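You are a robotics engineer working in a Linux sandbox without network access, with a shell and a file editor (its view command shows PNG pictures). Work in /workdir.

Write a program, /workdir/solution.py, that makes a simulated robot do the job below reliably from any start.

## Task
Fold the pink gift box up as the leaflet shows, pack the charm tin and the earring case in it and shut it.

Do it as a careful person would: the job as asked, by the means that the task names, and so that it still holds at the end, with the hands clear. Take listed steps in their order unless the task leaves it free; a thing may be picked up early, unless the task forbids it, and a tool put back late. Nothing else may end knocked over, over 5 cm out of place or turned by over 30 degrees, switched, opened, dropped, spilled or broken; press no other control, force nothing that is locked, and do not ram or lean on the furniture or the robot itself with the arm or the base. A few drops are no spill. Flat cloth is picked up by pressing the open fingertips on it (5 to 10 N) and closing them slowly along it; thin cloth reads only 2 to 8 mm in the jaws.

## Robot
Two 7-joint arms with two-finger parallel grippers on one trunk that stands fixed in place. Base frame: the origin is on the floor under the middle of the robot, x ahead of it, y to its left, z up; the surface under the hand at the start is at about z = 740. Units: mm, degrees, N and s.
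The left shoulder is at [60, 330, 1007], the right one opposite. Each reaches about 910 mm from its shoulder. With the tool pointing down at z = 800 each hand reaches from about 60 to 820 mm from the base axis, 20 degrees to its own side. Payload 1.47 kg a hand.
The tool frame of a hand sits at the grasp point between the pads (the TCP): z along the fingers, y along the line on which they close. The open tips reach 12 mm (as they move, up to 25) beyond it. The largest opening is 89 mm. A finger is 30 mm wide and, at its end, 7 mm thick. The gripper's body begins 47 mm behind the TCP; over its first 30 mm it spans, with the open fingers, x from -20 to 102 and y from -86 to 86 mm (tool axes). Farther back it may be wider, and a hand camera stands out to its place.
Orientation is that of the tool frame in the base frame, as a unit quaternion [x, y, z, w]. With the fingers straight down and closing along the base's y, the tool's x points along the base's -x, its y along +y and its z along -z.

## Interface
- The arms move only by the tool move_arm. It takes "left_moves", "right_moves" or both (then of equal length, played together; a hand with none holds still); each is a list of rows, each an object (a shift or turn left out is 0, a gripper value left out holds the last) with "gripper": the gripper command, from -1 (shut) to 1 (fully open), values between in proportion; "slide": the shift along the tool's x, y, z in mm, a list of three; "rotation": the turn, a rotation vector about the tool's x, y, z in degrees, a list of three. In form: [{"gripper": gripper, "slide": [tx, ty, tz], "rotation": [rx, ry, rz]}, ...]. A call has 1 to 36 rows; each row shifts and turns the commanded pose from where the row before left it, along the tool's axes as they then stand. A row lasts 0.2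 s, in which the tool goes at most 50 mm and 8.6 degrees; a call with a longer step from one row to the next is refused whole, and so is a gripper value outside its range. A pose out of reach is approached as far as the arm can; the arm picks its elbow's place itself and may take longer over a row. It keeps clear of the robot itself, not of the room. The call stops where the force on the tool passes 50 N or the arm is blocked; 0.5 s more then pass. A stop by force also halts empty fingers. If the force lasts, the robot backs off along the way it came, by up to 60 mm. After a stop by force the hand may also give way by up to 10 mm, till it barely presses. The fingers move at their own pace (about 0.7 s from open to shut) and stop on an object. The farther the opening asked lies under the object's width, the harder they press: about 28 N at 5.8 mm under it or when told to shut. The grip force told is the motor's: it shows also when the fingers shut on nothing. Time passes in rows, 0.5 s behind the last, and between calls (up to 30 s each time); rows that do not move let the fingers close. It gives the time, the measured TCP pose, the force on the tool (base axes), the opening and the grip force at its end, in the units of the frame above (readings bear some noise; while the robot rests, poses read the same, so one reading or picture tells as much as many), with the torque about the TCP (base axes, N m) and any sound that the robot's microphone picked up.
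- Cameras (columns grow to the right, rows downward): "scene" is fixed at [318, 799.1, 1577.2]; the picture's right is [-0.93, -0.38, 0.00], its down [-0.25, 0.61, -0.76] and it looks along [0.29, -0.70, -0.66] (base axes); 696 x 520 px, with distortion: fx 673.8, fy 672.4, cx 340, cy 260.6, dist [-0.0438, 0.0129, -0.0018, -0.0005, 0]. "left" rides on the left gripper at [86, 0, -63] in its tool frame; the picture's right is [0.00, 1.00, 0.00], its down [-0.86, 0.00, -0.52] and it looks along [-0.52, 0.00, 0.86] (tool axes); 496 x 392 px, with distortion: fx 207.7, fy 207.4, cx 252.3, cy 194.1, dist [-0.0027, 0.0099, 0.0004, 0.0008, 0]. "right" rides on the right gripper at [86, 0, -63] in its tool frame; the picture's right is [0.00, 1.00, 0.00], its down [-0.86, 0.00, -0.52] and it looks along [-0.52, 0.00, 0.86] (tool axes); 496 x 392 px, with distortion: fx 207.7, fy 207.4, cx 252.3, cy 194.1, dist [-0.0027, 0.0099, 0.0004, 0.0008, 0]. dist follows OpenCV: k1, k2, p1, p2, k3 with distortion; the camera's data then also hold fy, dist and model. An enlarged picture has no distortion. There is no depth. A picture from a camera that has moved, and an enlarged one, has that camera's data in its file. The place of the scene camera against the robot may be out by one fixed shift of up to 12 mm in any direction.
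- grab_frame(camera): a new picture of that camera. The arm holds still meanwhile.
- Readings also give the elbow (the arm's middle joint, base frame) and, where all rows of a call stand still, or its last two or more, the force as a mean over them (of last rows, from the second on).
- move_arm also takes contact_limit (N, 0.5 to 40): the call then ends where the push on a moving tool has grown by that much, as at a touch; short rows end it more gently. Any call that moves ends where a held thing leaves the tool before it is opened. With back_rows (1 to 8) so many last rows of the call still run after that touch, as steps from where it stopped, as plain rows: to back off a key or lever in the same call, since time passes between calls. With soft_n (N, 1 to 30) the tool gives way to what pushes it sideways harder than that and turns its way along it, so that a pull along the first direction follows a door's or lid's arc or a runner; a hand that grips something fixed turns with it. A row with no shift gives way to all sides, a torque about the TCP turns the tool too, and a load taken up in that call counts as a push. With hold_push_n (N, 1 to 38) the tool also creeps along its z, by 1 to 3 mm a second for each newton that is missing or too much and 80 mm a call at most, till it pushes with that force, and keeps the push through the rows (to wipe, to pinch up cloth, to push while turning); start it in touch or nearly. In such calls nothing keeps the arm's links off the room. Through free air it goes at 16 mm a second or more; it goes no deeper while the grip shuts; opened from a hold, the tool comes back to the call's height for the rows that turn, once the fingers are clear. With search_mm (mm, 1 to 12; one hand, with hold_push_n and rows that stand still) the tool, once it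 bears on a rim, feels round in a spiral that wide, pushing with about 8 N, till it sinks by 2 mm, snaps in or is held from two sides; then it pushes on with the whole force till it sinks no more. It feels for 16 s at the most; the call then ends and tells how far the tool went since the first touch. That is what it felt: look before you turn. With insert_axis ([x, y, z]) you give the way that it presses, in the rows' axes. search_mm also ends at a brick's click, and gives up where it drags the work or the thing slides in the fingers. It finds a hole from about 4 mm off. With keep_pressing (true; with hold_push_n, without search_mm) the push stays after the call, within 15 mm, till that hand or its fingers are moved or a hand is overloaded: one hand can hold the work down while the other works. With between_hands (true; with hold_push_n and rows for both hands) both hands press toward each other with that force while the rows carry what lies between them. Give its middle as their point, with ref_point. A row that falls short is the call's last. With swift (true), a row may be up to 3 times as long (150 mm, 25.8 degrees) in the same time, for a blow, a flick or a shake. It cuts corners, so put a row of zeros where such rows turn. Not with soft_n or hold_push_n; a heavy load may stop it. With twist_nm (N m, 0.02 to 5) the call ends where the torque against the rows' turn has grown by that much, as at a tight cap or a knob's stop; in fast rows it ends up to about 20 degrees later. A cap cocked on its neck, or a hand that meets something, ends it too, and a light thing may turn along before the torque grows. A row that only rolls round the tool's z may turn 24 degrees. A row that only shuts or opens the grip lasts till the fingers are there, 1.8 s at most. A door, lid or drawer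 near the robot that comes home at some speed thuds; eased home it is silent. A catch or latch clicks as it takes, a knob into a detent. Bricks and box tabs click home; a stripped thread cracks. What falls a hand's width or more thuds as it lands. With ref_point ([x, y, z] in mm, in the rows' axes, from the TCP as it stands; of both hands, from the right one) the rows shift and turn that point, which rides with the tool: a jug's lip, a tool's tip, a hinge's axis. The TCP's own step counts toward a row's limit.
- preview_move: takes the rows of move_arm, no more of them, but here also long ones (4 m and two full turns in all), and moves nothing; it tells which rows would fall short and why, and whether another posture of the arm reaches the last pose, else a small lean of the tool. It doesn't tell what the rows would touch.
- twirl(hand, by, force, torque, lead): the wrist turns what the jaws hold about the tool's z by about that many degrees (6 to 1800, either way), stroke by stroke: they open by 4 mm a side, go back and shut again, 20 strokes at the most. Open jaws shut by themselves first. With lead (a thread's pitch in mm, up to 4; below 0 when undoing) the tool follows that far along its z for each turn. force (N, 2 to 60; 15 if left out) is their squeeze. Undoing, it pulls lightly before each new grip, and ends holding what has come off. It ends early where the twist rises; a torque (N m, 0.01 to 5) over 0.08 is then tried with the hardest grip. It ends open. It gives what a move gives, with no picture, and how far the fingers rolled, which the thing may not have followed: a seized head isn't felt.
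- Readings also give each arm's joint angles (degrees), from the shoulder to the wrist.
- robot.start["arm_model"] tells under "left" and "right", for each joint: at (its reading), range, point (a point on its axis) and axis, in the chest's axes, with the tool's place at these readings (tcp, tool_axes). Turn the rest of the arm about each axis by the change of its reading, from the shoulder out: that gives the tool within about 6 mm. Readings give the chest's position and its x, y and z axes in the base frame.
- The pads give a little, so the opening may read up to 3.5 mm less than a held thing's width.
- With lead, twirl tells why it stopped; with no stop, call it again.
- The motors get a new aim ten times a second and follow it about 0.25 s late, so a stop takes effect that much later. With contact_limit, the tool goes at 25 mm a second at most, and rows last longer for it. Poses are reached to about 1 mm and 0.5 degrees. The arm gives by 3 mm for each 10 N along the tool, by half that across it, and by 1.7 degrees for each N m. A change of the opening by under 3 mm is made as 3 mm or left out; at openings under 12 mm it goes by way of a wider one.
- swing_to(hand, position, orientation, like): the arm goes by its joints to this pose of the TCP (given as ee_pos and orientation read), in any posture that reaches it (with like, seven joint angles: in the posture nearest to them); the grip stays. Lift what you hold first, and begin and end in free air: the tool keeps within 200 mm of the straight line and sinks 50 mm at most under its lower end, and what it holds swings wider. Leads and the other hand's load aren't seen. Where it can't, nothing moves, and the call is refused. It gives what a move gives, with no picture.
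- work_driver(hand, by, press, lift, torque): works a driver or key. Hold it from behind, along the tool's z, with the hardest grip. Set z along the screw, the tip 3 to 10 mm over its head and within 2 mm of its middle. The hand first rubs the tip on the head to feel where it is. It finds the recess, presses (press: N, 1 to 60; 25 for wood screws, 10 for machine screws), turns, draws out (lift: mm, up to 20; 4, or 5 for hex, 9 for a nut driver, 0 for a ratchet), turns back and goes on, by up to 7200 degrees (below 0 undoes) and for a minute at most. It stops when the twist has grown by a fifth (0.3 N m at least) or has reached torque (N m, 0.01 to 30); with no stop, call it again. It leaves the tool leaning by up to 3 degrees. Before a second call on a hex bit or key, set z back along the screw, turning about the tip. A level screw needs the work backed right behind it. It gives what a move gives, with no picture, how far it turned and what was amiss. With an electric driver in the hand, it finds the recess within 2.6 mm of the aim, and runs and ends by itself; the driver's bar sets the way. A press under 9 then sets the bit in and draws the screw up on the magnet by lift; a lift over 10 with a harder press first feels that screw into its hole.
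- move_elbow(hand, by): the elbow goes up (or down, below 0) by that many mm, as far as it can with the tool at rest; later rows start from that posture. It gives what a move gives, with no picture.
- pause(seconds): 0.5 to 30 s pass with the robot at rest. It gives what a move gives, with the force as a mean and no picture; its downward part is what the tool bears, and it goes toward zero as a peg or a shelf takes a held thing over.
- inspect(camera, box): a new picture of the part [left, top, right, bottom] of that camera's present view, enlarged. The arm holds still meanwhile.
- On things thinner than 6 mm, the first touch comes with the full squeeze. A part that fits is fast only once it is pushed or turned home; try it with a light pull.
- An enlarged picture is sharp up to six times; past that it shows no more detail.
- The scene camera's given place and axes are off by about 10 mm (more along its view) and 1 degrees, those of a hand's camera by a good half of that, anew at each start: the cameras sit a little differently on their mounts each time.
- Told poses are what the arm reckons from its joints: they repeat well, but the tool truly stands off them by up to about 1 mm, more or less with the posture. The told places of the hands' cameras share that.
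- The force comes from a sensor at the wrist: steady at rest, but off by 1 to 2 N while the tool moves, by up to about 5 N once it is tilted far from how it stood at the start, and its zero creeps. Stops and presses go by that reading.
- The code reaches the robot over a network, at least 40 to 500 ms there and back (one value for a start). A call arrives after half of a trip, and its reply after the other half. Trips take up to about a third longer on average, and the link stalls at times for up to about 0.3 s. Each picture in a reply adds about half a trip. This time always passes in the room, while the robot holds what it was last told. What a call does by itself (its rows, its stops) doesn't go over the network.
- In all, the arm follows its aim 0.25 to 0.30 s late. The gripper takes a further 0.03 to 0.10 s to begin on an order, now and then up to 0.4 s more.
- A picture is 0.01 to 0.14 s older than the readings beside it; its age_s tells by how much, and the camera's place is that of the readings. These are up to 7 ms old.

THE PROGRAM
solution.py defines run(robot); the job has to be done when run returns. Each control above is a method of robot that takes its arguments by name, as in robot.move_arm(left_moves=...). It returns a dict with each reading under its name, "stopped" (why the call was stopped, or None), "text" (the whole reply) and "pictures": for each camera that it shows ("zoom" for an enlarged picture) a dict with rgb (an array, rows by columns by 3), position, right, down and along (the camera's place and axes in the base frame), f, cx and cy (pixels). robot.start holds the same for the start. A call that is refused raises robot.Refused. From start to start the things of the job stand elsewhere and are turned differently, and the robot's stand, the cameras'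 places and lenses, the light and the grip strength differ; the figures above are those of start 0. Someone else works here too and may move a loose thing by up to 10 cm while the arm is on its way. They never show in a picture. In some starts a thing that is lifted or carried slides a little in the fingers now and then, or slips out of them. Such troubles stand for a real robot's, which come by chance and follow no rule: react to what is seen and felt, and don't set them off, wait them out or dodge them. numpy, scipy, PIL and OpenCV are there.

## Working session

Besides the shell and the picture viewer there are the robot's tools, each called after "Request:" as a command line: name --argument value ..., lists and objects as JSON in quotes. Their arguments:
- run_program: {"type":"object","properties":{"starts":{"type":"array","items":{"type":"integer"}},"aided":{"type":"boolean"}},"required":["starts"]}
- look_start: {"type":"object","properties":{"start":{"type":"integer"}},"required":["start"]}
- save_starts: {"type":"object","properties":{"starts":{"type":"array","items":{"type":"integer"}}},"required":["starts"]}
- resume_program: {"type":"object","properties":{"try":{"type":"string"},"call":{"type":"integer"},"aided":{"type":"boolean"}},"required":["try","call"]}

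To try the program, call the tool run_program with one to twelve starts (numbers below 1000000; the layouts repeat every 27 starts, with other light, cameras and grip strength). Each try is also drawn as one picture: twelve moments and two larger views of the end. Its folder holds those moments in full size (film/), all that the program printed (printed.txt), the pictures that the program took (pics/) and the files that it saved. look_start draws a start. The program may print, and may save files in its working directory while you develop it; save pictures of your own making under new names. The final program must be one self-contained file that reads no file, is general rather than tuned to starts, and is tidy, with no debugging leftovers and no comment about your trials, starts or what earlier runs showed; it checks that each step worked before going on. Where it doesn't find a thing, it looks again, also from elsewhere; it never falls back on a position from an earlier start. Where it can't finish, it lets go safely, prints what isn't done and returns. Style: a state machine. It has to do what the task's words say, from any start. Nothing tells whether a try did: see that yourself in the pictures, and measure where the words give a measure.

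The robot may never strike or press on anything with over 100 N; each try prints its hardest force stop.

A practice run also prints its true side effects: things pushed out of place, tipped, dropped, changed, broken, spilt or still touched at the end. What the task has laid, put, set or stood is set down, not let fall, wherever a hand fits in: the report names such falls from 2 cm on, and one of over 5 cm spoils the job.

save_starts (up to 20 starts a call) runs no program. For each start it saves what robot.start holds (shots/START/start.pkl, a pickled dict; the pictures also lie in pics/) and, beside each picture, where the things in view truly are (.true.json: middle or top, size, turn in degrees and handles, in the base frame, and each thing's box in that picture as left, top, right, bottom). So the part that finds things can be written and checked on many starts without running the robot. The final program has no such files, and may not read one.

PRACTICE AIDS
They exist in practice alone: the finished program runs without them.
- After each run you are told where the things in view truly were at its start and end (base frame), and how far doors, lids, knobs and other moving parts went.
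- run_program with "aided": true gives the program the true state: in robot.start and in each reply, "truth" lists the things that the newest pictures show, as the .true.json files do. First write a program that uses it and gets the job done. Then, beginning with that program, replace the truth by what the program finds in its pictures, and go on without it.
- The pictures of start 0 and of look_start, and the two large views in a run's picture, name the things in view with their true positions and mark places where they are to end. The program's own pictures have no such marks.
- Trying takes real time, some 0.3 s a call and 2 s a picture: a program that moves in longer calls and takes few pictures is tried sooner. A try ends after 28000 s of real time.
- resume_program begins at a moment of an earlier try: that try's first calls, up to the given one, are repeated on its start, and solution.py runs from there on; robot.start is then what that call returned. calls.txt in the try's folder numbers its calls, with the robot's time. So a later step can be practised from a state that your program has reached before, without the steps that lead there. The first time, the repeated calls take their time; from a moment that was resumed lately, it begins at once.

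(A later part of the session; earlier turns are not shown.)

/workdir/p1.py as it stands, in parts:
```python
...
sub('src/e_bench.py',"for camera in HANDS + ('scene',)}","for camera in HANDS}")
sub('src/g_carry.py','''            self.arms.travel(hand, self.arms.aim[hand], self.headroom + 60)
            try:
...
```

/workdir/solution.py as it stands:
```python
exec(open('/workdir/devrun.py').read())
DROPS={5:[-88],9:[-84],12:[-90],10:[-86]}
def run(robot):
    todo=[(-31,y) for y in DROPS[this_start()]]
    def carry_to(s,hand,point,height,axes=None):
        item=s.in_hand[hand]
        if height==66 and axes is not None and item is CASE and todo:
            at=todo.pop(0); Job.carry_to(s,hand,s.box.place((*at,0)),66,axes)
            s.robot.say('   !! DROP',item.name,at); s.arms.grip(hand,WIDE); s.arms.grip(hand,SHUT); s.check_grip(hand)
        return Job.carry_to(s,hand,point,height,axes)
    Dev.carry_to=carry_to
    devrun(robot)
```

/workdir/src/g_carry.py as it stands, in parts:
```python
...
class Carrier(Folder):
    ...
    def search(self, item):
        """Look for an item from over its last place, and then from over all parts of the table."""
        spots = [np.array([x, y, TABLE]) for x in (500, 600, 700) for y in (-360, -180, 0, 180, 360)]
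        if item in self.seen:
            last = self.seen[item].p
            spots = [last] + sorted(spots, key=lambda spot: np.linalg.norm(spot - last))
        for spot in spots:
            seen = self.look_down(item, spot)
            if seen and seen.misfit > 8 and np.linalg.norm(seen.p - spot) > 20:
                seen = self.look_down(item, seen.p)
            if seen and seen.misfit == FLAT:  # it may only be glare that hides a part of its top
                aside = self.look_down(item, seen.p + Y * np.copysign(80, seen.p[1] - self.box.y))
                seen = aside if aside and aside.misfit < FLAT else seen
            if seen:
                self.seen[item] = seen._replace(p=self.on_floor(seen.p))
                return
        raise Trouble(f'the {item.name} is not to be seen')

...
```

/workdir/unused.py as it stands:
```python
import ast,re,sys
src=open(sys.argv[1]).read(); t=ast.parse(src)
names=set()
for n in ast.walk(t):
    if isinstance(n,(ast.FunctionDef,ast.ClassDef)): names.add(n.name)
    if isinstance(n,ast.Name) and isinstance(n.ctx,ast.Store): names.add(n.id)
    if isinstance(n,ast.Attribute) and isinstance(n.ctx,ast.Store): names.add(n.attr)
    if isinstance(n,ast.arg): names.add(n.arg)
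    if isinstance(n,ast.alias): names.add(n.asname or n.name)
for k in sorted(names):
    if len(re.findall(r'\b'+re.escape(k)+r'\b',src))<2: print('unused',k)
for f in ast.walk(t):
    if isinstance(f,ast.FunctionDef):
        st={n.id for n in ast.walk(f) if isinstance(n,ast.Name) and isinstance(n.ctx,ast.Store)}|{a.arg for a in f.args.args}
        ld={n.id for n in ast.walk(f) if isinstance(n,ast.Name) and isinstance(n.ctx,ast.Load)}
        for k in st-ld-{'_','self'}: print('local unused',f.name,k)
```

View /workdir/my/c12a.png

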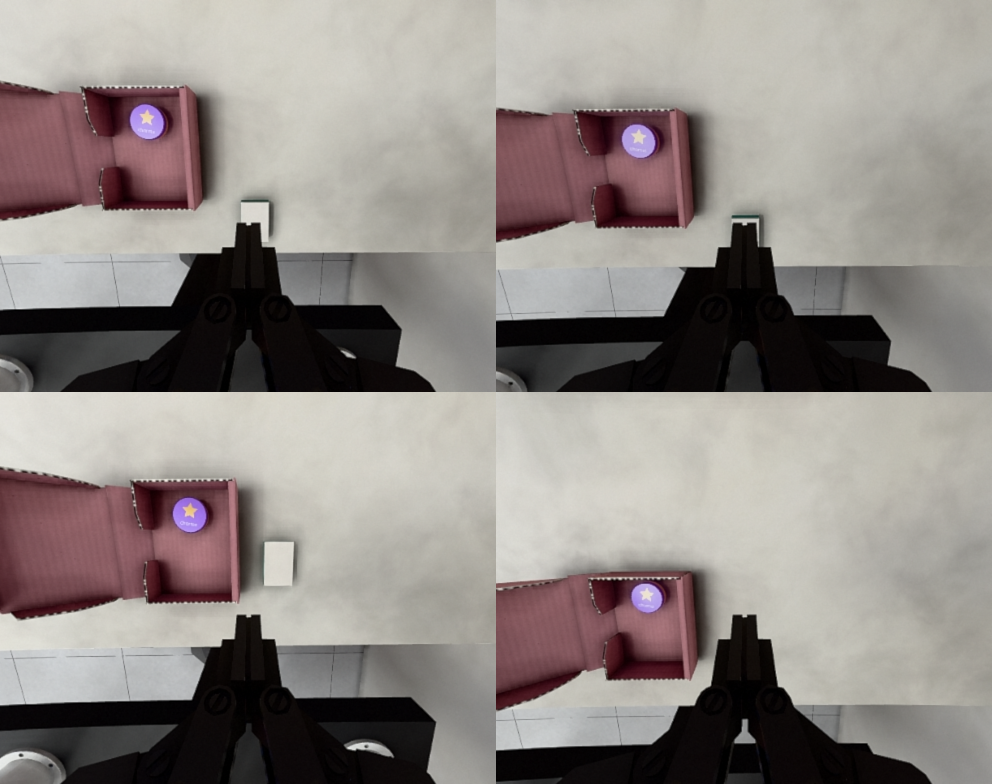

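```bash
cd /workdir && python - <<'E'
import re
p='src/g_carry.py'; s=open(p).read()
a="for x in (500, 600, 700) for y in (-360, -180, 0, 180, 360)]"
assert a in s
s=s.replace(a,"for x in (400, 500, 600, 700) for y in (-340, -170, 0, 170, 340)]")
open(p,'w').write(s)
E
grep -n "400, 500" src/g_carry.py | awk '{print length}'; cat devrun.py | head -80; cat src/f_fold.py
```

```text
109
# dev wrapper: exec'd by solution.py
import inspect,glob,time,pickle,os,traceback
for f in sorted(glob.glob('/workdir/src/[a-z]_*.py')): exec(compile(open(f).read(),f,'exec'))
np.set_printoptions(precision=1,suppress=True,linewidth=200)
SHORT=lambda n:'LID' if n=='lid' else ''.join(w[0] for w in n.replace('lid ','').split()).upper()
class Spy:
    def __init__(s,r): s.r=r; s.start=r.start; s.Refused=r.Refused; s.n=0; s.T={}; s.take(r.start); s.log=[]
    def take(s,x):
        if isinstance(x,dict):
            for t in x.get('truth') or []: s.T[t['name'].replace('pink gift box','').strip() or 'box']=t
        return x
    def __getattr__(s,k):
        def f(**kw):
            if k=='move_arm' and s.cut:
                for fn in list(s.inject):
                    if s.inject[fn]==1 and any(f.function==fn for f in inspect.stack(0)): kw={a:(b[:s.cut] if a.endswith('_moves') else b) for a,b in kw.items()}
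            s.n+=1; x=s.take(getattr(s.r,k)(**kw))
            if 'left_joint angles' in x and k not in('grab_frame',):
                fn=[f.function for f in inspect.stack(0) if f.filename.endswith(('f_fold.py','g_carry.py','h_job.py','e_bench.py'))]
                with open(s.logname.replace('logs','jl'),'a') as f:
                    for h in HANDS:
                        if k=='move_arm' and h+'_moves' not in kw or kw.get('hand',h)!=h: continue
                        print(s.n,h[0],*['%.0f'%v for v in x[h+'_joint angles']],'|',*['%.0f'%v for v in x[h+'_elbow']],'|','<'.join(fn[:3]),file=f)
            if x.get('stopped'): s.say('   stop',x['stopped'][:60])
            for l in x['text'].split('\n'):
                if 'heard' in l or 'out of reach' in l: s.say('   !!',l[:120])
            if s.watch and k=='move_arm' and any(f.function in s.watch for f in inspect.stack(0)):
                s.job.arms.reading=x; s.job.tag('  . g%.0f'%x['right_gripper_force' if 'right_moves' in kw else 'left_gripper_force'],'left' if 'left_moves' in kw else 'right')
            if k=='move_arm':
                names=[f.function for f in inspect.stack(0)]
                for fn in list(s.inject):
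                    if fn in names:
                        s.inject[fn]-=1
                        if s.inject[fn]==0:
                            del s.inject[fn]; s.say('   !! INJECT',fn); x=dict(x,stopped='passed its limit (injected)')
            return x
        return f
    watch=(); inject={}; cut=0
    def say(s,*a):
        with open(s.logname,'a') as f: print(s.n,*a,file=f)
    def angles(s): return {SHORT(k):t['now'] for k,t in s.T.items() if 'now' in t}
class Dev(Job):
    stop_at=None
    def tag(s,t,h=None):
        T=s.robot.T; o=t
        if h and s.box: o+=f" {h[0]}{s.box.local(s.arms.tip(h))} F{s.arms.force(h)@s.box.axes} oF{s.arms.force(OTHER[h])@s.box.axes} w{s.arms.width(h)}"
        if 'box' in T and s.box:
            b=T['box']; A=s.robot.angles(); o+=f" | true {b['centre']} {b['yaw']} err{-s.box.local(b['centre'])[:2]} {wrap(s.box.yaw-b['yaw']):.1f} "
            o+=' '.join(f"{SHORT(n)}={A[SHORT(n)]:.0f}/{v:.0f}" for n,v in s.box.folds.items() if SHORT(n) in A and (abs(v)>2 or abs(A[SHORT(n)])>2))
        elif s.box: o+=f" | ({s.box.x:.0f},{s.box.y:.0f},{s.box.yaw:.1f}) "+' '.join(f"{SHORT(n)}={v:.0f}" for n,v in s.box.folds.items() if abs(v)>2)
        s.robot.say(o)
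def traced(name):
    def f(s,*a,**k):
        try: r=getattr(Job,name)(s,*a,**k)
        except Trouble as e: s.tag(f'{name} TROUBLE {e}'); raise
        h=a[0] if a and isinstance(a[0],str) and a[0] in HANDS else 'left' if name in('bear_on_back_ears','press_tabs_home','lift_lid_by_flap','crease_back_wall','lower_lid','tuck_flap','press_lid_flush') else 'right' if name in('crease_front_wall','bend_wall_top','raise_curled_wall','pinch_inner_wall','press','carry_by_front_wall') else None
        x=''
        if name=='look': h=None; x=f' {s.share:.2f}'
        if name in('take','set_down','stroke','search'): x=str([(it.name[:5],s.seen[it].p[:2],round(s.seen[it].misfit,1),s.robot.T.get(it.name,{}).get('centre')) for it in s.seen])
        if name=='offset_in_hand': x=str(r)
        if name=='survey': x=f' P1 {s.folding_place.x} {s.mounts["left"]} {s.mounts["right"]}'
        if name in STATES:
            x+=' -> '+(r.__name__ if r else 'END')
            if r: s.save(r.__name__)
        s.tag(('== ' if name in STATES else '')+name+x,h)
        if name in STATES and r and r.__name__==s.stop_at: return None
        return r
    f.__name__=name; return f
STATES=[n for n,v in vars(Job).items() if callable(v) and n in 'survey clear_space place_blank fold_sides fold_ears roll_front_wall lock_tabs fold_wings turn_box fold_flap raise_back_wall pack_tin pack_case check_contents shut_lid'.split()]
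for n in STATES+[n for n in 'look press lift_edge sweep sweep_ear stand_sides crease_front_wall bear_on_back_ears bend_wall_top raise_curled_wall pinch_inner_wall press_tabs_home carry_by_front_wall lift_lid_by_flap crease_back_wall lower_lid tuck_flap press_lid_flush take set_down offset_in_hand search recover stroke stroke_into_place'.split() if hasattr(Job,n)]: setattr(Dev,n,traced(n))
_fit=fit
def fit(*a,**k):
    r=_fit(*a,**k); Dev.share=r[1]; return r
def _pack(v):
    if isinstance(v,Box): return ('BOX',v.x,v.y,v.yaw,v.folds)
    if isinstance(v,Item): return ('ITEM',v.name)
    if isinstance(v,Sighting): return ('SIGHT',*v)
    if isinstance(v,Pose): return ('POSE',*v)
    if isinstance(v,dict): return {_pack(k):_pack(x) for k,x in v.items()}
    if isinstance(v,set): return {_pack(x) for x in v}
# ----------------------------------------------------------------------------------- folding

FRONT, BACK = -1, 1
ELBOW_BACK = [12, -44, 56, 157, 22, 38, 132]


def outer_face(folds, lengths):
    """The end of a chain of panels hinged to the base, on its outer face, and that face's normal.

    Like all sections here it is given as (distance from the base's middle, height)."""
    point, heading = np.array([HALF_DEPTH, CARD / 2]), 0
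    for fold, length in zip(folds, lengths):
        heading += fold
        point = point + length * cos_sin(heading)
    normal = cos_sin(heading - 90)
    return point + normal * CARD / 2, normal


def finger_axes(lean):
    """In a section, for a hand that leans outward: the way to the inner finger's back, and up it."""
    return np.array([cos_sin(180 - lean), cos_sin(90 - lean)])


def pad_under(point, lean, up):
    """Where the inner pad's tip is when `point` lies on that finger's back, `up` from its tip."""
    return point - (13.3, up) @ finger_axes(lean)


def pad_against(point, normal, lean):
    """Where the inner pad's tip is when that finger's foremost corner pushes on a face."""
    corners = np.array([(0, 0), (TIP_THICKNESS, 0), (13.3, 8.5)]) @ finger_axes(lean)
    height = corners @ normal
    weights = np.exp((height.min() - height) / 1.5)
    touch = weights @ corners / weights.sum()
    return point - touch - normal * (height.min() - touch @ normal)


class Folder(Bench):
    """The hand movements that fold the card. It springs back by half, so each fold is overbent."""

    def __init__(self, robot):
        super().__init__(robot)
        self.unloaded = 0.0

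    def lift_edge(self, hand, hinge, outward, length):
        """Press a fingertip against the edge of a panel that lies flat and raise it by friction."""
        arms, box = self.arms, self.box
        along = np.cross(outward, Z)
        axes = downward(along * np.sign((box.axes @ along)[0]))

        def at(angle, radius, height):
            c, s = cos_sin(angle)
            return box.pose(hinge + outward * (radius * c + TIP_THICKNESS) + Z * (radius * s + height), axes)

        self.go(hand, at(0, length + 5, 30))
        arms.move(hand, [at(0, length + 5, 6)] + STILL * 2, step=12)
        unloaded = arms.force(hand)
        for height in np.arange(-1.5, -7, -1.5):
            arms.move(hand, [at(0, length + 5, height)] + STILL * 2, step=4)
            if (arms.force(hand) - unloaded)[2] > 1:
                break
        for radius in (length - 7, length - 8.5, length - 10):
            push = [at(0, part, height) for part in np.linspace(length + 5, radius, 4)] + STILL * 2
            arc = [at(angle, radius, height + 1) for angle in (1, 3, 6, *range(10, 61, 5))]
            arms.move(hand, push + arc + STILL * 2, step=8)
            raised = (arms.force(hand) - unloaded) @ box.axes @ outward > 2.5
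            arms.move(hand, [at(60, length + 12, 0)])
            if raised:
                return
            arms.move(hand, [at(20, length + 14, 0), at(0, length + 10, 6)] + STILL)
            arms.move(hand, [at(0, length + 5, 4), at(0, length + 5, height)] + STILL * 2, step=2)
        raise Trouble("a panel's edge would not lift")

    def sweep(self, hand, hinge, outward, length, top, back):
        """Push a raised panel over to `top` degrees with the fingers' narrow side and ease it back."""
        def at(angle, gap=0):
            c, s = cos_sin(angle)
            if angle <= 90:
                overlap = max(8, 20 - angle / 7.5)
                reach, height = length * c + CARD / 2 * s + 3 + gap, length * s - CARD / 2 * c - overlap
            else:
                reach, height = (length - 8) * c + (CARD / 2 + 3) * s, (length - 8) * s - (CARD / 2 + 3) * c
            tip = hinge + outward * (reach + TIP_HALF_WIDTH - TIP_ROUNDING) + Z * (max(height + CARD / 2, 6) - 4)
            return self.box.pose(tip, downward(outward))

        start = at(15, 8)
        self.arms.move(hand, [start._replace(p=start.p + Z * height) for height in (40, 20, 6, 0)]
                       + [at(15, 4), at(15), at(18), at(21), at(25)]
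                       + [at(angle) for angle in np.linspace(30, top, int((top - 30) / 7) + 1)] + STILL)
        self.arms.move(hand, [at(angle) for angle in np.linspace(top, back, 6)] + [at(back, 8)])

    def sweep_ear(self, hand, end, top):
        """Push an ear round its upright hinge to `top` degrees, ease it back, and leave it."""
        side = SIDE[hand]

        def at(angle, gap=0, radius=42):
            c, s = cos_sin(angle)
            along, normal = np.array([-side * s, end * c, 0]), np.array([side * c, end * s, 0])
            corner = np.array([side * TIP_HALF_WIDTH * np.clip(4 * c, -1, 1), end * 10 * np.clip(4 * s, 0, 1), 0])
            hinge = np.array([side * (HALF_WIDTH + 2), end * EAR_HINGE, 14])
            return self.box.pose(hinge + along * radius + normal * (CARD / 2 + gap) + corner, downward(X * side))

        self.go(hand, at(0, 42))
        self.arms.move(hand, [at(0, 28), at(0, 14)] + [at(angle) for angle in np.linspace(0, top, 20)] + STILL)
        self.arms.move(hand, [at(angle) for angle in np.linspace(top, 125, 5)])

    def stand_sides(self):
        """Push both sides upright at once; folding the ears leaves them leaning outward."""
        def at(hand, x):
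            return self.box.pose((SIDE[hand] * x, 0, 28), downward(X * SIDE[hand]))

        for hand in HANDS:
            self.go(hand, at(hand, 145))
        upright = HALF_WIDTH + CARD / 2 + TIP_HALF_WIDTH
        self.arms.move_both({hand: [at(hand, upright)] + STILL + [at(hand, 135)] for hand in HANDS}, step=15)

    def astride(self, end, x, pad, lean, opening=SHUT):
        """The pose of a hand that leans over the front or back wall, its inner pad's tip at `pad`."""
        if opening is None:  # the outer finger stays on the wall
            opening = (HALF_DEPTH + 1.5 - pad[0]) / cos_sin(lean)[0]
        reach, height = pad - finger_axes(lean)[0] * opening / 2
        return self.box.pose((x, end * reach, height), downward(X, (0, end * lean)), opening)

    def on_inner_wall(self, folds, reach, opening=SHUT, lean=25, x=15):
        """The pose with the inner finger on the inner wall, `reach` from its hinge."""
        pad = pad_against(*outer_face(folds, (WALL, WALL_TOP, reach)), lean)
        return self.astride(FRONT, x, pad, lean, opening)

    def reach_front_end(self):
        """Bring the right hand over the front end, close to the trunk, with its wrist off its limit."""
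        self.arms.swing(RIGHT, self.astride(FRONT, 15, np.array([175, 150]), 18), ELBOW_BACK)

    def crease_front_wall(self):
        """Reach under the front end, which overhangs the table, and push it up and ease it back."""
        def under(angle, up, gap=(0, 0)):
            edge, _ = outer_face((angle, angle / 12, angle / 12), (WALL, WALL_TOP, INNER_WALL))
            lean = 18 + angle / 8
            return self.astride(FRONT, 15, pad_under(edge, lean, up) + gap, lean)

        wall = np.clip(self.box.folds['front wall'], 0, 45)
        self.go(RIGHT, under(wall, 27, (20, 40)))
        if not self.arms.move(RIGHT, [under(wall, 33, (20, 0)), under(wall, 33, (7, 0))], touch=8):
            raise Trouble('the finger has not got under the front end')
        lift = [under(angle, 29 - angle / 8) for angle in np.arange(wall, 56, 5)]
        stand = [self.on_inner_wall((angle, 5, 5), 35) for angle in range(60, 91, 5)]
        self.arms.move(RIGHT, [under(wall, 33, (2, 0))] + lift + stand + STILL)
        self.arms.move(RIGHT, [self.on_inner_wall((angle, 0, 0), 35) for angle in range(80, 29, -10)])

    def bear_on_back_ears(self):
        """Press the back ears down with the open left hand: that holds the box with its sides upright."""
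        def at(height, opening):
            return self.box.pose((-2, EAR_HINGE, height), downward(Y, (0, 12)), opening)

        arms = self.arms
        self.go(LEFT, at(OVER_WALLS, WIDE))
        arms.move(LEFT, [at(64, WIDE)] + STILL * 2, step=10)
        self.unloaded = arms.force(LEFT)[2]
        steps = (59, WIDE), (56, 85), (53, 81), (50, 78), (45, 75), (39, 75), (34, 75), (30, 75)
        arms.move(LEFT, [at(*step) for step in steps for _ in range(3)] + STILL * 2, step=10)
        self.check_back_ears()

    def hold_by_back_ears(self):
        """A finger that slips off an ear shoves the box aside; the hold is then taken anew."""
        self.bear_on_back_ears()
        for _ in range(2):
            upright = self.box.folded({f'{hand} {part}': 90 for hand in HANDS for part in ('side', 'back ear')})
            if fit([self.view(LEFT)], upright, reaches=(20, 10, 5, 3, 2))[0].is_near(self.box, 7, 3):
                return
            self.arms.shift(LEFT, Z * 60, step=10)
            self.look(LEFT)
            self.bear_on_back_ears()

    def check_back_ears(self):
        if self.arms.force(LEFT)[2] - self.unloaded < 2:
            raise Trouble('the back ears have slipped from under the fingers')

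    def bend_wall_top(self):
        """Stand the front wall up and bend its top over the ears.

        The finger first slides toward the hinge, so that its friction holds the box down. It then
        works at the inner wall's very end, where the tabs won't dig into the base."""
        arms, on_wall = self.arms, self.on_inner_wall
        stand = [on_wall((wall, 4, 4), min(46, 60 - wall / 5)) for wall in (35, 45, 55, 65, 75, 83, 90)]
        bend = [on_wall((90, top, 8), 41 - top / 4.6) for top in (8, 18, 30, 40, 52)]
        ease = [on_wall((90, 35, 6), 30), on_wall((90, 20, 3), 31)]
        straddle = [on_wall((90, 20, 3), 31 + 15 * part, 4 + 54 * part, x=15 + 30 * part)
                    for part in np.linspace(0, 1, 6)]
        arms.move(RIGHT, stand + STILL + bend + STILL + ease + straddle + STILL * 2)
        steps = (35, 6, 47), (48, 8, 46), (58, 10, 45), (65, 14, 45), (70, 20, 45)
        arms.move(RIGHT, [on_wall((90, top, inner), reach, 58, x=TAB) for top, inner, reach in steps] + STILL * 2)

    def raise_curled_wall(self):
        """Straddle a front end that has sprung back curled, and stand it up with the outer finger."""
        def at(reach, height, lean=25):
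            return self.astride(FRONT, TAB, (reach, height) + finger_axes(lean)[0] * 80, lean, 80)

        self.go(RIGHT, at(135, 90))
        arc = [at(*outer_face([angle], [WALL - 8])[0]) for angle in (35, 45, 55, 65, 75, 83, 89)]
        self.arms.move(RIGHT, [at(135, 20)] + arc + STILL + [at(HALF_DEPTH + 2, 42, 32)]
                       + [self.on_inner_wall((90, 70, 20), 45, 58, x=TAB)] + STILL * 2, step=6, turn=3)

    def pinch_inner_wall(self):
        """Roll the inner wall down into the box, and pinch it against the front wall."""
        arms, on_wall = self.arms, self.on_inner_wall
        steps = (25, 45, 18), (40, 45, 12), (55, 45.5, 5), (66, 46.5, 0), (74, 48.5, 0)
        roll = [on_wall((90, 80, inner), reach, None, lean, TAB) for inner, reach, lean in steps for _ in range(4)]
        arms.move(RIGHT, roll + STILL * 2)
        for height, lean in ((8, 0), (7, -3), (10, 6), (7, -3), (10, 8)):
            arms.move(RIGHT, [self.pinching(gap, height, lean) for gap in (26, 20, 15, 10)] + STILL * 5)
            if arms.width(RIGHT) < 14:
                break
        arms.move(RIGHT, [self.pinching(9.4, 9)] + STILL * 2)
        if not 7.5 < arms.width(RIGHT) < 12:
            raise Trouble('the inner wall is not against the front wall')

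    def pinching(self, gap, height, lean=0):
        return self.astride(FRONT, TAB, np.array([HALF_DEPTH + 1.5 - gap, height]), lean, gap)._replace(opening=SHUT)

    def press_tabs_home(self):
        """Press on the wall top with the left hand, and end the pinch, so that the tabs go down.

        Tabs that have sprung off their slots are pinched back over them under that load."""
        def press_up_to(force):
            for _ in range(14):
                if arms.force(LEFT)[2] - unloaded < force:
                    arms.shift(LEFT, pressing(LEFT, over.p) * 4)

        arms, before = self.arms, self.arms.clicks
        over = on_surface(self.box.place((-50, -63, 60)), self.box.axes @ downward(Y, (-20, 6)))
        arms.move(LEFT, [Pose(arms.aim[LEFT].p + Z * 60)])
        self.go(LEFT, over)
        unloaded = arms.force(LEFT)[2]
        press_up_to(26)
        for _ in range(4):
            arms.grip(RIGHT, 16)
            press_up_to(31)
            if arms.clicks - before >= 2:
                break
            arms.grip(RIGHT, SHUT)
        arms.grip(RIGHT, 60)
        arms.move(LEFT, [over])
        return arms.clicks - before

    def hold_front_wall(self, y):
        c, s = cos_sin(25)
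        self.hold(RIGHT, (0, -HALF_DEPTH - 6 * c, 48.4 - 6 * s), -Y, (0, -25), force=22, y=y)

    def carry_by_front_wall(self, goal):
        def at(box, height, opening):
            return box.pose((25, -63.2, height), downward(X), 9)._replace(opening=opening)

        self.go(RIGHT, at(self.box, 70, 35))
        if not self.arms.move(RIGHT, [at(self.box, 25, 35)], touch=6):
            raise Trouble('the fingers missed the front wall')
        self.arms.grip(RIGHT, SHUT)
        if self.arms.width(RIGHT) < 5:
            raise Trouble('the fingers missed the front wall')
        self.arms.move(RIGHT, [at(goal, 26, SHUT)] + STILL, step=15, turn=5)
        self.box = goal
        self.arms.grip(RIGHT, 35)

    def lift_lid_by_flap(self):
        """Pinch the tuck flap and lift the lid by it, so that a finger can get under the lid."""
        def at(wall, lid, flap, opening=SHUT, reach=18):
            point, normal = outer_face((wall, lid, flap), (WALL, LID, reach))
            y, z = point - normal * CARD / 2
            return self.box.pose((0, y, z), downward(X, (0, 90 - wall - lid - flap)), opening)

        arms, flap = self.arms, self.box.folds['flap'] + 6
        self.go(LEFT, at(0, 0, flap, 40, 90))
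        arms.move(LEFT, [at(0, 0, flap, 40), at(0, 0, flap, 20), at(0, 0, flap)] + STILL * 3, step=20)
        up = (4, 2, 2), (10, 4, 4), (18, 6, 6), (28, 8, 8), (38, 8, 9), (50, 10, 10)
        back = (50, 10, 10), (38, 6, 9), (28, 4, 8), (20, 2, 7)
        arms.move(LEFT, [at(wall, lid, flap - less) for wall, lid, less in up + back] + STILL)
        arms.move(LEFT, [at(20, 2, flap - 7, 40)] * 3 + [at(20, 2, flap - 7, 40, 75)])

    def on_lid(self, wall, lid, reach, opening=SHUT, lean=42, gap=0):
        point, normal = outer_face((wall, lid), (WALL, reach))
        return self.astride(BACK, 0, pad_against(point + normal * gap, normal, lean), lean, opening)

    def crease_back_wall(self):
        """Get a finger under the lid's end, push the back wall upright, and ease it back."""
        def under(wall, lid, up, gap=(0, 0)):
            edge, _ = outer_face((wall, lid), (WALL, LID))
            return self.astride(BACK, 0, pad_under(edge, 42, up) + gap, 42)

        arms = self.arms
        arms.move(LEFT, [Pose(arms.aim[LEFT].p + self.box.axes @ Y * 90), under(12, 0, 26, (50, 60)),
                         under(12, 0, 26, (25, 0)), under(12, 0, 26)])
        arms.move(LEFT, [under(*step) for step in ((16, 2, 26), (22, 4, 25), (30, 6, 24), (38, 7, 22))] + STILL
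                  + [self.on_lid(wall, 10, 108) for wall in (44, 52, 60, 68, 76, 84, 90)] + STILL)
        arms.move(LEFT, [self.on_lid(wall, 0, 108) for wall in range(85, 39, -9)] + [self.on_lid(40, 0, 108, gap=25)])

    def narrow_side_against(self, point, normal):
        """The pose of the right hand, in front of the box, with its narrow side touching a face."""
        inward, up = finger_axes(25) * (-1, 1)
        y, z = point + TIP_ROUNDING * (normal - up) - (TIP_HALF_WIDTH - TIP_ROUNDING) * inward
        return self.box.pose((0, y, z), downward(-Y, (0, -25)))

    def lower_lid(self):
        """Stand the back wall up with the left hand, and bend the lid down from astride that wall."""
        wall = min(self.box.lid_rise(), 35)
        self.go(LEFT, self.on_lid(wall - 8, 0, 108, gap=25))
        stand = [self.on_lid(angle, 8, 108) for angle in np.linspace(wall - 12, 90, 9)]
        bend = [self.on_lid(90, *step) for step in ((17, 100), (22, 88), (28, 76), (36, 66), (45, 58))]
        self.arms.move(LEFT, stand + STILL + bend + STILL)
        self.arms.move(LEFT, [self.on_lid(90, 45, 58, opening) for opening in np.linspace(4, 64, 10)] + STILL * 3
                       + [self.on_lid(90, 52, 58, 70), self.on_lid(90, 58, 58, 73), self.on_lid(90, 58, 58, None)]
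                       + STILL * 2)

    def tuck_flap(self):
        """Bend the flap in behind the front wall with the right hand while the left shuts the lid."""
        def on_flap(lid, flap, reach, gap=0):
            point, normal = outer_face((90, lid, flap), (WALL, LID, reach))
            return self.narrow_side_against(point + normal * gap, normal)

        def in_front(y, z):
            return self.narrow_side_against(np.array([y, z]), np.array([-1, 0]))

        def on_lid(lid, lean=42):
            return self.on_lid(90, lid, 58, None, lean)

        arms, self.held = self.arms, None
        arms.move(RIGHT, [in_front(-68, 56), in_front(-68, 64), in_front(-92, 70), in_front(-96, 105),
                          on_flap(57, 57, 30, 14)] + STILL, step=12)
        steps = (57, 57, 30), (60, 70, 30), (62, 85, 30), (64, 98, 28), (66, 110, 26)
        arms.move_both({LEFT: [on_lid(lid) for lid in (59, 62, 64, 66, 68)] + STILL,
                        RIGHT: [on_flap(*step) for step in steps] + STILL})
        arms.move_both({LEFT: [on_lid(72, 38), on_lid(77, 34)] + STILL,
                        RIGHT: [on_flap(70, 110, 22), on_flap(75, 107, 17)] + STILL})
        arms.move(RIGHT, [in_front(-70, 68), in_front(-85, 75)])
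        arms.move(LEFT, [on_lid(*step) for step in ((82, 28), (87, 22), (90, 18)) for _ in range(4)])
        away = self.box.axes @ Y
        arms.move(LEFT, [Pose(arms.aim[LEFT].p + away * 4 + Z * 10), Pose(arms.aim[LEFT].p + away * 6 + Z * 60)])

    def press_lid_flush(self):
        def at(height):
            return self.box.pose((0, -35, height), downward(X))

        self.go(LEFT, at(OVER_WALLS + 15))
        self.arms.move(LEFT, [at(WALL + 1)] + STILL * 2, touch=10)
        if self.arms.tip(LEFT)[2] > TABLE + WALL + 8:
            raise Trouble('the lid does not go down')
```

Request:
run_program --starts '[9]' --aided true

```text
start 9: the program ran to its end; ended at 825 s after 355 calls; force stops 0; side effects: none; picture: runs/077_start9/film.png
truly, at the start (base frame, mm): pink gift box middle [551.0, 3.0, 741.0], turned 29.0 degrees; charm tin middle [619.0, 283.0, 748.0], turned -97.0 degrees; pink gift box inside top [550.0, 4.0, 743.0], turned 29.0 degrees; earring case middle [666.0, -266.0, 748.0], turned 0.0 degrees; pink gift box lid flap middle [424.0, 231.0, 741.0], turned to 0.0 degrees (shut 90.0, open 0.0); pink gift box lid middle [464.0, 159.0, 741.0], turned to -0.0 degrees (shut 90.0, open 0.0); pink gift box left lid wing middle [379.0, 115.0, 741.0], turned to 0.0 degrees (shut 90.0, open 0.0); pink gift box right lid wing middle [547.0, 209.0, 741.0], turned to 0.0 degrees (shut 90.0, open 0.0); pink gift box back wall middle [506.0, 83.0, 741.0], turned to -0.0 degrees (shut 90.0, open 0.0); pink gift box left back ear middle [413.0, 31.0, 741.0], turned to 0.0 degrees (shut 90.0, open 0.0); pink gift box right back ear middle [600.0, 135.0, 741.0], turned to 0.0 degrees (shut 90.0, open 0.0); pink gift box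 left side middle [458.0, -49.0, 741.0], turned to -0.0 degrees (shut 90.0, open 0.0); pink gift box right side middle [645.0, 55.0, 741.0], turned to -0.0 degrees (shut 90.0, open 0.0)
truly, at the end (base frame, mm): pink gift box inside top [506.0, -23.0, 743.0], turned 0.0 degrees; pink gift box wall top middle [506.0, -88.0, 792.0], turned to 91.6 degrees (shut 90.0, open 0.0); pink gift box front wall middle [506.0, -91.0, 767.0], turned to 89.4 degrees (shut 90.0, open 0.0); pink gift box inner wall middle [506.0, -84.0, 767.0], turned to 87.6 degrees (shut 90.0, open 0.0); pink gift box lid flap middle [506.0, -80.0, 769.0], turned to 86.1 degrees (shut 90.0, open 0.0); pink gift box back wall middle [507.0, 43.0, 767.0], turned to 87.6 degrees (shut 90.0, open 0.0); pink gift box lid middle [506.0, -17.0, 791.0], turned to 93.6 degrees (shut 90.0, open 0.0); pink gift box left side middle [425.0, -24.0, 767.0], turned to 90.9 degrees (shut 90.0, open 0.0); pink gift box left lid wing middle [429.0, -20.0, 772.0], turned to 90.0 degrees (shut 90.0, open 0.0)
truly, parts that move: pink gift box lid flap turns from 90 (shut) to 0 (open) degrees: 0 at the start, 0 to 122.7 on the way, 86.1 at the end; pink gift box lid turns from 90 (shut) to 0 (open) degrees: -0 at the start, -0.1 to 93.6 on the way, 93.6 at the end; pink gift box left lid wing turns from 90 (shut) to 0 (open) degrees: 0 at the start, 0 to 172 on the way, 90 at the end; pink gift box right lid wing turns from 90 (shut) to 0 (open) degrees: 0 at the start, 0 to 172 on the way, 90.3 at the end; pink gift box back wall turns from 90 (shut) to 0 (open) degrees: -0 at the start, -0.7 to 90.5 on the way, 87.6 at the end; pink gift box left back ear turns from 90 (shut) to 0 (open) degrees: 0 at the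 start, -1.5 to 172 on the way, 89.5 at the end; pink gift box right back ear turns from 90 (shut) to 0 (open) degrees: 0 at the start, -2.5 to 172 on the way, 89.5 at the end; pink gift box left side turns from 90 (shut) to 0 (open) degrees: -0 at the start, -0.1 to 135.1 on the way, 90.9 at the end
log 128
Trouble in packing the earring case: the earring case is not in the fingers
```

```bash
cd /workdir && cp solution.py solution_devstub3.py && cat src/[a-h]_*.py > solution.py && python unused.py solution.py; awk 'length>120' solution.py; python -c "import solution; print('ok')"; cp solution.py final_078.py; cp -r src src_ctx12; grep -n -i "truth\|open(\|pickle\|start 0\|trial" solution.py; wc -l solution.py
```

```text
ok
1725 solution.py
```

Request:
run_program --starts '[297,299,302,305,309,313,316,317,320,321,322,323]'

```text
start 297: the program ran to its end; ended at 856 s after 339 calls; force stops 0; side effects: none; picture: runs/078_start297/film.png
truly, at the start (base frame, mm): pink gift box middle [689.0, 12.0, 741.0], turned 39.0 degrees; charm tin middle [753.0, 349.0, 748.0], turned 38.0 degrees; pink gift box inside top [687.0, 14.0, 743.0], turned 39.0 degrees; earring case middle [634.0, -217.0, 748.0], turned 26.0 degrees; pink gift box left side middle [606.0, -56.0, 741.0], turned to -0.0 degrees (shut 90.0, open 0.0); pink gift box left back ear middle [548.0, 15.0, 741.0], turned to 0.0 degrees (shut 90.0, open 0.0); pink gift box left front ear middle [665.0, -127.0, 741.0], turned to -0.0 degrees (shut 90.0, open 0.0); pink gift box left lid wing middle [499.0, 92.0, 741.0], turned to 0.0 degrees (shut 90.0, open 0.0); pink gift box back wall middle [630.0, 84.0, 741.0], turned to -0.0 degrees (shut 90.0, open 0.0); pink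 gift box front wall middle [747.0, -59.0, 741.0], turned to -0.0 degrees (shut 90.0, open 0.0); capsule sign middle [690.0, 760.0, 788.0], turned -90.0 degrees; pink gift box lid middle [575.0, 151.0, 741.0], turned to -0.0 degrees (shut 90.0, open 0.0); pink gift box wall top middle [766.0, -81.0, 741.0], turned to -0.0 degrees (shut 90.0, open 0.0); sign rest middle [690.0, 760.0, 751.0], turned -90.0 degrees; pink gift box inner wall middle [784.0, -103.0, 741.0], turned to -0.0 degrees (shut 90.0, open 0.0)
truly, at the end (base frame, mm): pink gift box inside top [502.0, -24.0, 743.0], turned -1.0 degrees; pink gift box wall top middle [502.0, -90.0, 793.0], turned to 88.9 degrees (shut 90.0, open 0.0); pink gift box front wall middle [502.0, -93.0, 767.0], turned to 89.4 degrees (shut 90.0, open 0.0); pink gift box inner wall middle [502.0, -86.0, 767.0], turned to 90.3 degrees (shut 90.0, open 0.0); pink gift box lid flap middle [502.0, -81.0, 770.0], turned to 86.6 degrees (shut 90.0, open 0.0); pink gift box back wall middle [503.0, 42.0, 767.0], turned to 87.7 degrees (shut 90.0, open 0.0); pink gift box lid middle [503.0, -19.0, 792.0], turned to 93.1 degrees (shut 90.0, open 0.0); pink gift box left side middle [421.0, -25.0, 767.0], turned to 89.4 degrees (shut 90.0, open 0.0); pink gift box left lid wing middle [426.0, -21.0, 773.0], turned to 90.8 degrees (shut 90.0, open 0.0)
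truly, parts that move: pink gift box left side turns from 90 (shut) to 0 (open) degrees: -0 at the start, -0.1 to 134.6 on the way, 89.4 at the end; pink gift box left back ear turns from 90 (shut) to 0 (open) degrees: 0 at the start, -0.7 to 172 on the way, 89.4 at the end; pink gift box left front ear turns from 90 (shut) to 0 (open) degrees: -0 at the start, -0.7 to 157 on the way, 89.6 at the end; pink gift box left lid wing turns from 90 (shut) to 0 (open) degrees: 0 at the start, 0 to 172 on the way, 90.8 at the end; pink gift box back wall turns from 90 (shut) to 0 (open) degrees: -0 at the start, -0.6 to 90.5 on the way, 87.7 at the end; pink gift box front wall turns from 90 (shut) to 0 (open) degrees: -0 at the start, -0 to 90.5 on the way, 89.4 at the end; pink gift box lid turns from 90 (shut) to 0 (open) degrees: -0 at the start, -0.1 to 93.1 on the way, 93.1 at the end; pink gift box wall top turns from 90 (shut) to 0 (open) degrees: -0 at the start, -0 to 91.4 on the way, 88.9 at the end
Trouble in packing the earring case: a finger came down on the earring case

start 299: the program ran to its end; ended at 725 s after 326 calls; force stops 0; side effects: none; picture: runs/078_start299/film.png
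truly, at the start (base frame, mm): pink gift box middle [580.0, -91.0, 741.0], turned -76.0 degrees; charm tin middle [467.0, 352.0, 748.0], turned 115.0 degrees; pink gift box inside top [582.0, -91.0, 743.0], turned -76.0 degrees; earring case middle [590.0, -328.0, 748.0], turned -106.0 degrees; pink gift box left front ear middle [464.0, -11.0, 741.0], turned to -0.0 degrees (shut 90.0, open 0.0); pink gift box left side middle [553.0, 12.0, 741.0], turned to -0.0 degrees (shut 90.0, open 0.0); pink gift box left back ear middle [642.0, 35.0, 741.0], turned to 0.0 degrees (shut 90.0, open 0.0); pink gift box front wall middle [491.0, -114.0, 741.0], turned to -0.0 degrees (shut 90.0, open 0.0); pink gift box wall top middle [463.0, -122.0, 741.0], turned to -0.0 degrees (shut 90.0, open 0.0); pink gift box inner wall middle [435.0, -129.0, 741.0], turned to -0.0 degrees (shut 90.0, open 0.0); pink gift box left lid wing middle [732.0, 47.0, 741.0], turned to 0.0 degrees (shut 90.0, open 0.0); pink gift box back wall middle [669.0, -68.0, 741.0], turned to -0.0 degrees (shut 90.0, open 0.0)
truly, at the end (base frame, mm): pink gift box inside top [505.0, -24.0, 743.0], turned 0.0 degrees; pink gift box wall top middle [506.0, -90.0, 792.0], turned to 90.6 degrees (shut 90.0, open 0.0); pink gift box front wall middle [506.0, -93.0, 767.0], turned to 89.4 degrees (shut 90.0, open 0.0); pink gift box inner wall middle [506.0, -86.0, 767.0], turned to 88.6 degrees (shut 90.0, open 0.0); pink gift box lid flap middle [505.0, -81.0, 770.0], turned to 86.6 degrees (shut 90.0, open 0.0); pink gift box right front ear middle [558.0, -89.0, 767.0], turned to 89.6 degrees (shut 90.0, open 0.0); pink gift box back wall middle [505.0, 42.0, 767.0], turned to 87.5 degrees (shut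 90.0, open 0.0); pink gift box lid middle [505.0, -19.0, 792.0], turned to 93.1 degrees (shut 90.0, open 0.0); pink gift box left lid wing middle [428.0, -22.0, 773.0], turned to 89.3 degrees (shut 90.0, open 0.0); pink gift box left side middle [423.0, -26.0, 767.0], turned to 89.3 degrees (shut 90.0, open 0.0)
truly, parts that move: pink gift box left front ear turns from 90 (shut) to 0 (open) degrees: -0 at the start, -3 to 150.9 on the way, 89.6 at the end; pink gift box left side turns from 90 (shut) to 0 (open) degrees: -0 at the start, -0.1 to 136 on the way, 89.3 at the end; pink gift box left back ear turns from 90 (shut) to 0 (open) degrees: 0 at the start, -3 to 170.9 on the way, 89.5 at the end; pink gift box front wall turns from 90 (shut) to 0 (open) degrees: -0 at the start, -0 to 90.5 on the way, 89.4 at the end; pink gift box wall top turns from 90 (shut) to 0 (open) degrees: -0 at the start, -0 to 97.8 on the way, 90.6 at the end; pink gift box inner wall turns from 90 (shut) to 0 (open) degrees: -0 at the start, -0 to 109.9 on the way, 88.6 at the end; pink gift box left lid wing turns from 90 (shut) to 0 (open) degrees: 0 at the start, 0 to 172 on the way, 89.3 at the end; pink gift box back wall turns from 90 (shut) to 0 (open) degrees: -0 at the start, -0.6 to 90.5 on the way, 87.5 at the end

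start 302: the program ran to its end; ended at 748 s after 313 calls; force stops 0; side effects: none; picture: runs/078_start302/film.png
truly, at the start (base frame, mm): pink gift box middle [500.0, -112.0, 741.0], turned -72.0 degrees; charm tin middle [533.0, 123.0, 748.0], turned -159.0 degrees; pink gift box inside top [502.0, -112.0, 743.0], turned -72.0 degrees; earring case middle [409.0, -348.0, 748.0], turned 99.0 degrees; pink gift box right front ear middle [444.0, -242.0, 741.0], turned to -0.0 degrees (shut 90.0, open 0.0); pink gift box right side middle [533.0, -214.0, 741.0], turned to -0.0 degrees (shut 90.0, open 0.0); pink gift box front wall middle [412.0, -140.0, 741.0], turned to -0.0 degrees (shut 90.0, open 0.0); pink gift box wall top middle [385.0, -149.0, 741.0], turned to -0.0 degrees (shut 90.0, open 0.0); pink gift box inner wall middle [357.0, -158.0, 741.0], turned to -0.0 degrees (shut 90.0, open 0.0); pink gift box right back ear middle [620.0, -186.0, 741.0], turned to 0.0 degrees (shut 90.0, open 0.0); pink gift box left front ear middle [379.0, -38.0, 741.0], turned to -0.0 degrees (shut 90.0, open 0.0); pink gift box left side middle [467.0, -10.0, 741.0], turned to -0.0 degrees (shut 90.0, open 0.0); pink gift box left back ear middle [555.0, 18.0, 741.0], turned to 0.0 degrees (shut 90.0, open 0.0); pink gift box back wall middle [588.0, -84.0, 741.0], turned to -0.0 degrees (shut 90.0, open 0.0); pink gift box right lid wing middle [703.0, -148.0, 741.0], turned to 0.0 degrees (shut 90.0, open 0.0); pink gift box left lid wing middle [644.0, 35.0, 741.0], turned to 0.0 degrees (shut 90.0, open 0.0)
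truly, at the end (base frame, mm): pink gift box inside top [503.0, -25.0, 743.0], turned 1.0 degrees; pink gift box wall top middle [503.0, -91.0, 793.0], turned to 89.9 degrees (shut 90.0, open 0.0); pink gift box front wall middle [504.0, -94.0, 767.0], turned to 89.4 degrees (shut 90.0, open 0.0); pink gift box inner wall middle [503.0, -87.0, 767.0], turned to 89.4 degrees (shut 90.0, open 0.0); pink gift box lid flap middle [503.0, -82.0, 769.0], turned to 86.2 degrees (shut 90.0, open 0.0); pink gift box left back ear middle [449.0, 36.0, 767.0], turned to 89.5 degrees (shut 90.0, open 0.0); pink gift box back wall middle [502.0, 41.0, 767.0], turned to 87.6 degrees (shut 90.0, open 0.0); pink gift box lid middle [503.0, -20.0, 791.0], turned to 93.6 degrees (shut 90.0, open 0.0); pink gift box left side middle [421.0, -28.0, 767.0], turned to 89.4 degrees (shut 90.0, open 0.0); pink gift box left lid wing middle [426.0, -23.0, 772.0], turned to 90.9 degrees (shut 90.0, open 0.0)
truly, parts that move: pink gift box right front ear turns from 90 (shut) to 0 (open) degrees: -0 at the start, -2.2 to 153.9 on the way, 89.6 at the end; pink gift box right side turns from 90 (shut) to 0 (open) degrees: -0 at the start, -0.1 to 135.5 on the way, 89.4 at the end; pink gift box front wall turns from 90 (shut) to 0 (open) degrees: -0 at the start, -0 to 90.5 on the way, 89.4 at the end; pink gift box wall top turns from 90 (shut) to 0 (open) degrees: -0 at the start, -0 to 91.9 on the way, 89.9 at the end; pink gift box inner wall turns from 90 (shut) to 0 (open) degrees: -0 at the start, -0 to 110 on the way, 89.4 at the end; pink gift box right back ear turns from 90 (shut) to 0 (open) degrees: 0 at the start, -2.1 to 172 on the way, 89.5 at the end; pink gift box left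 front ear turns from 90 (shut) to 0 (open) degrees: -0 at the start, -1.8 to 153.8 on the way, 89.6 at the end; pink gift box left side turns from 90 (shut) to 0 (open) degrees: -0 at the start, -0 to 135.3 on the way, 89.4 at the end

start 305: the program ran to its end; ended at 723 s after 317 calls; force stops 0; side effects: none; picture: runs/078_start305/film.png
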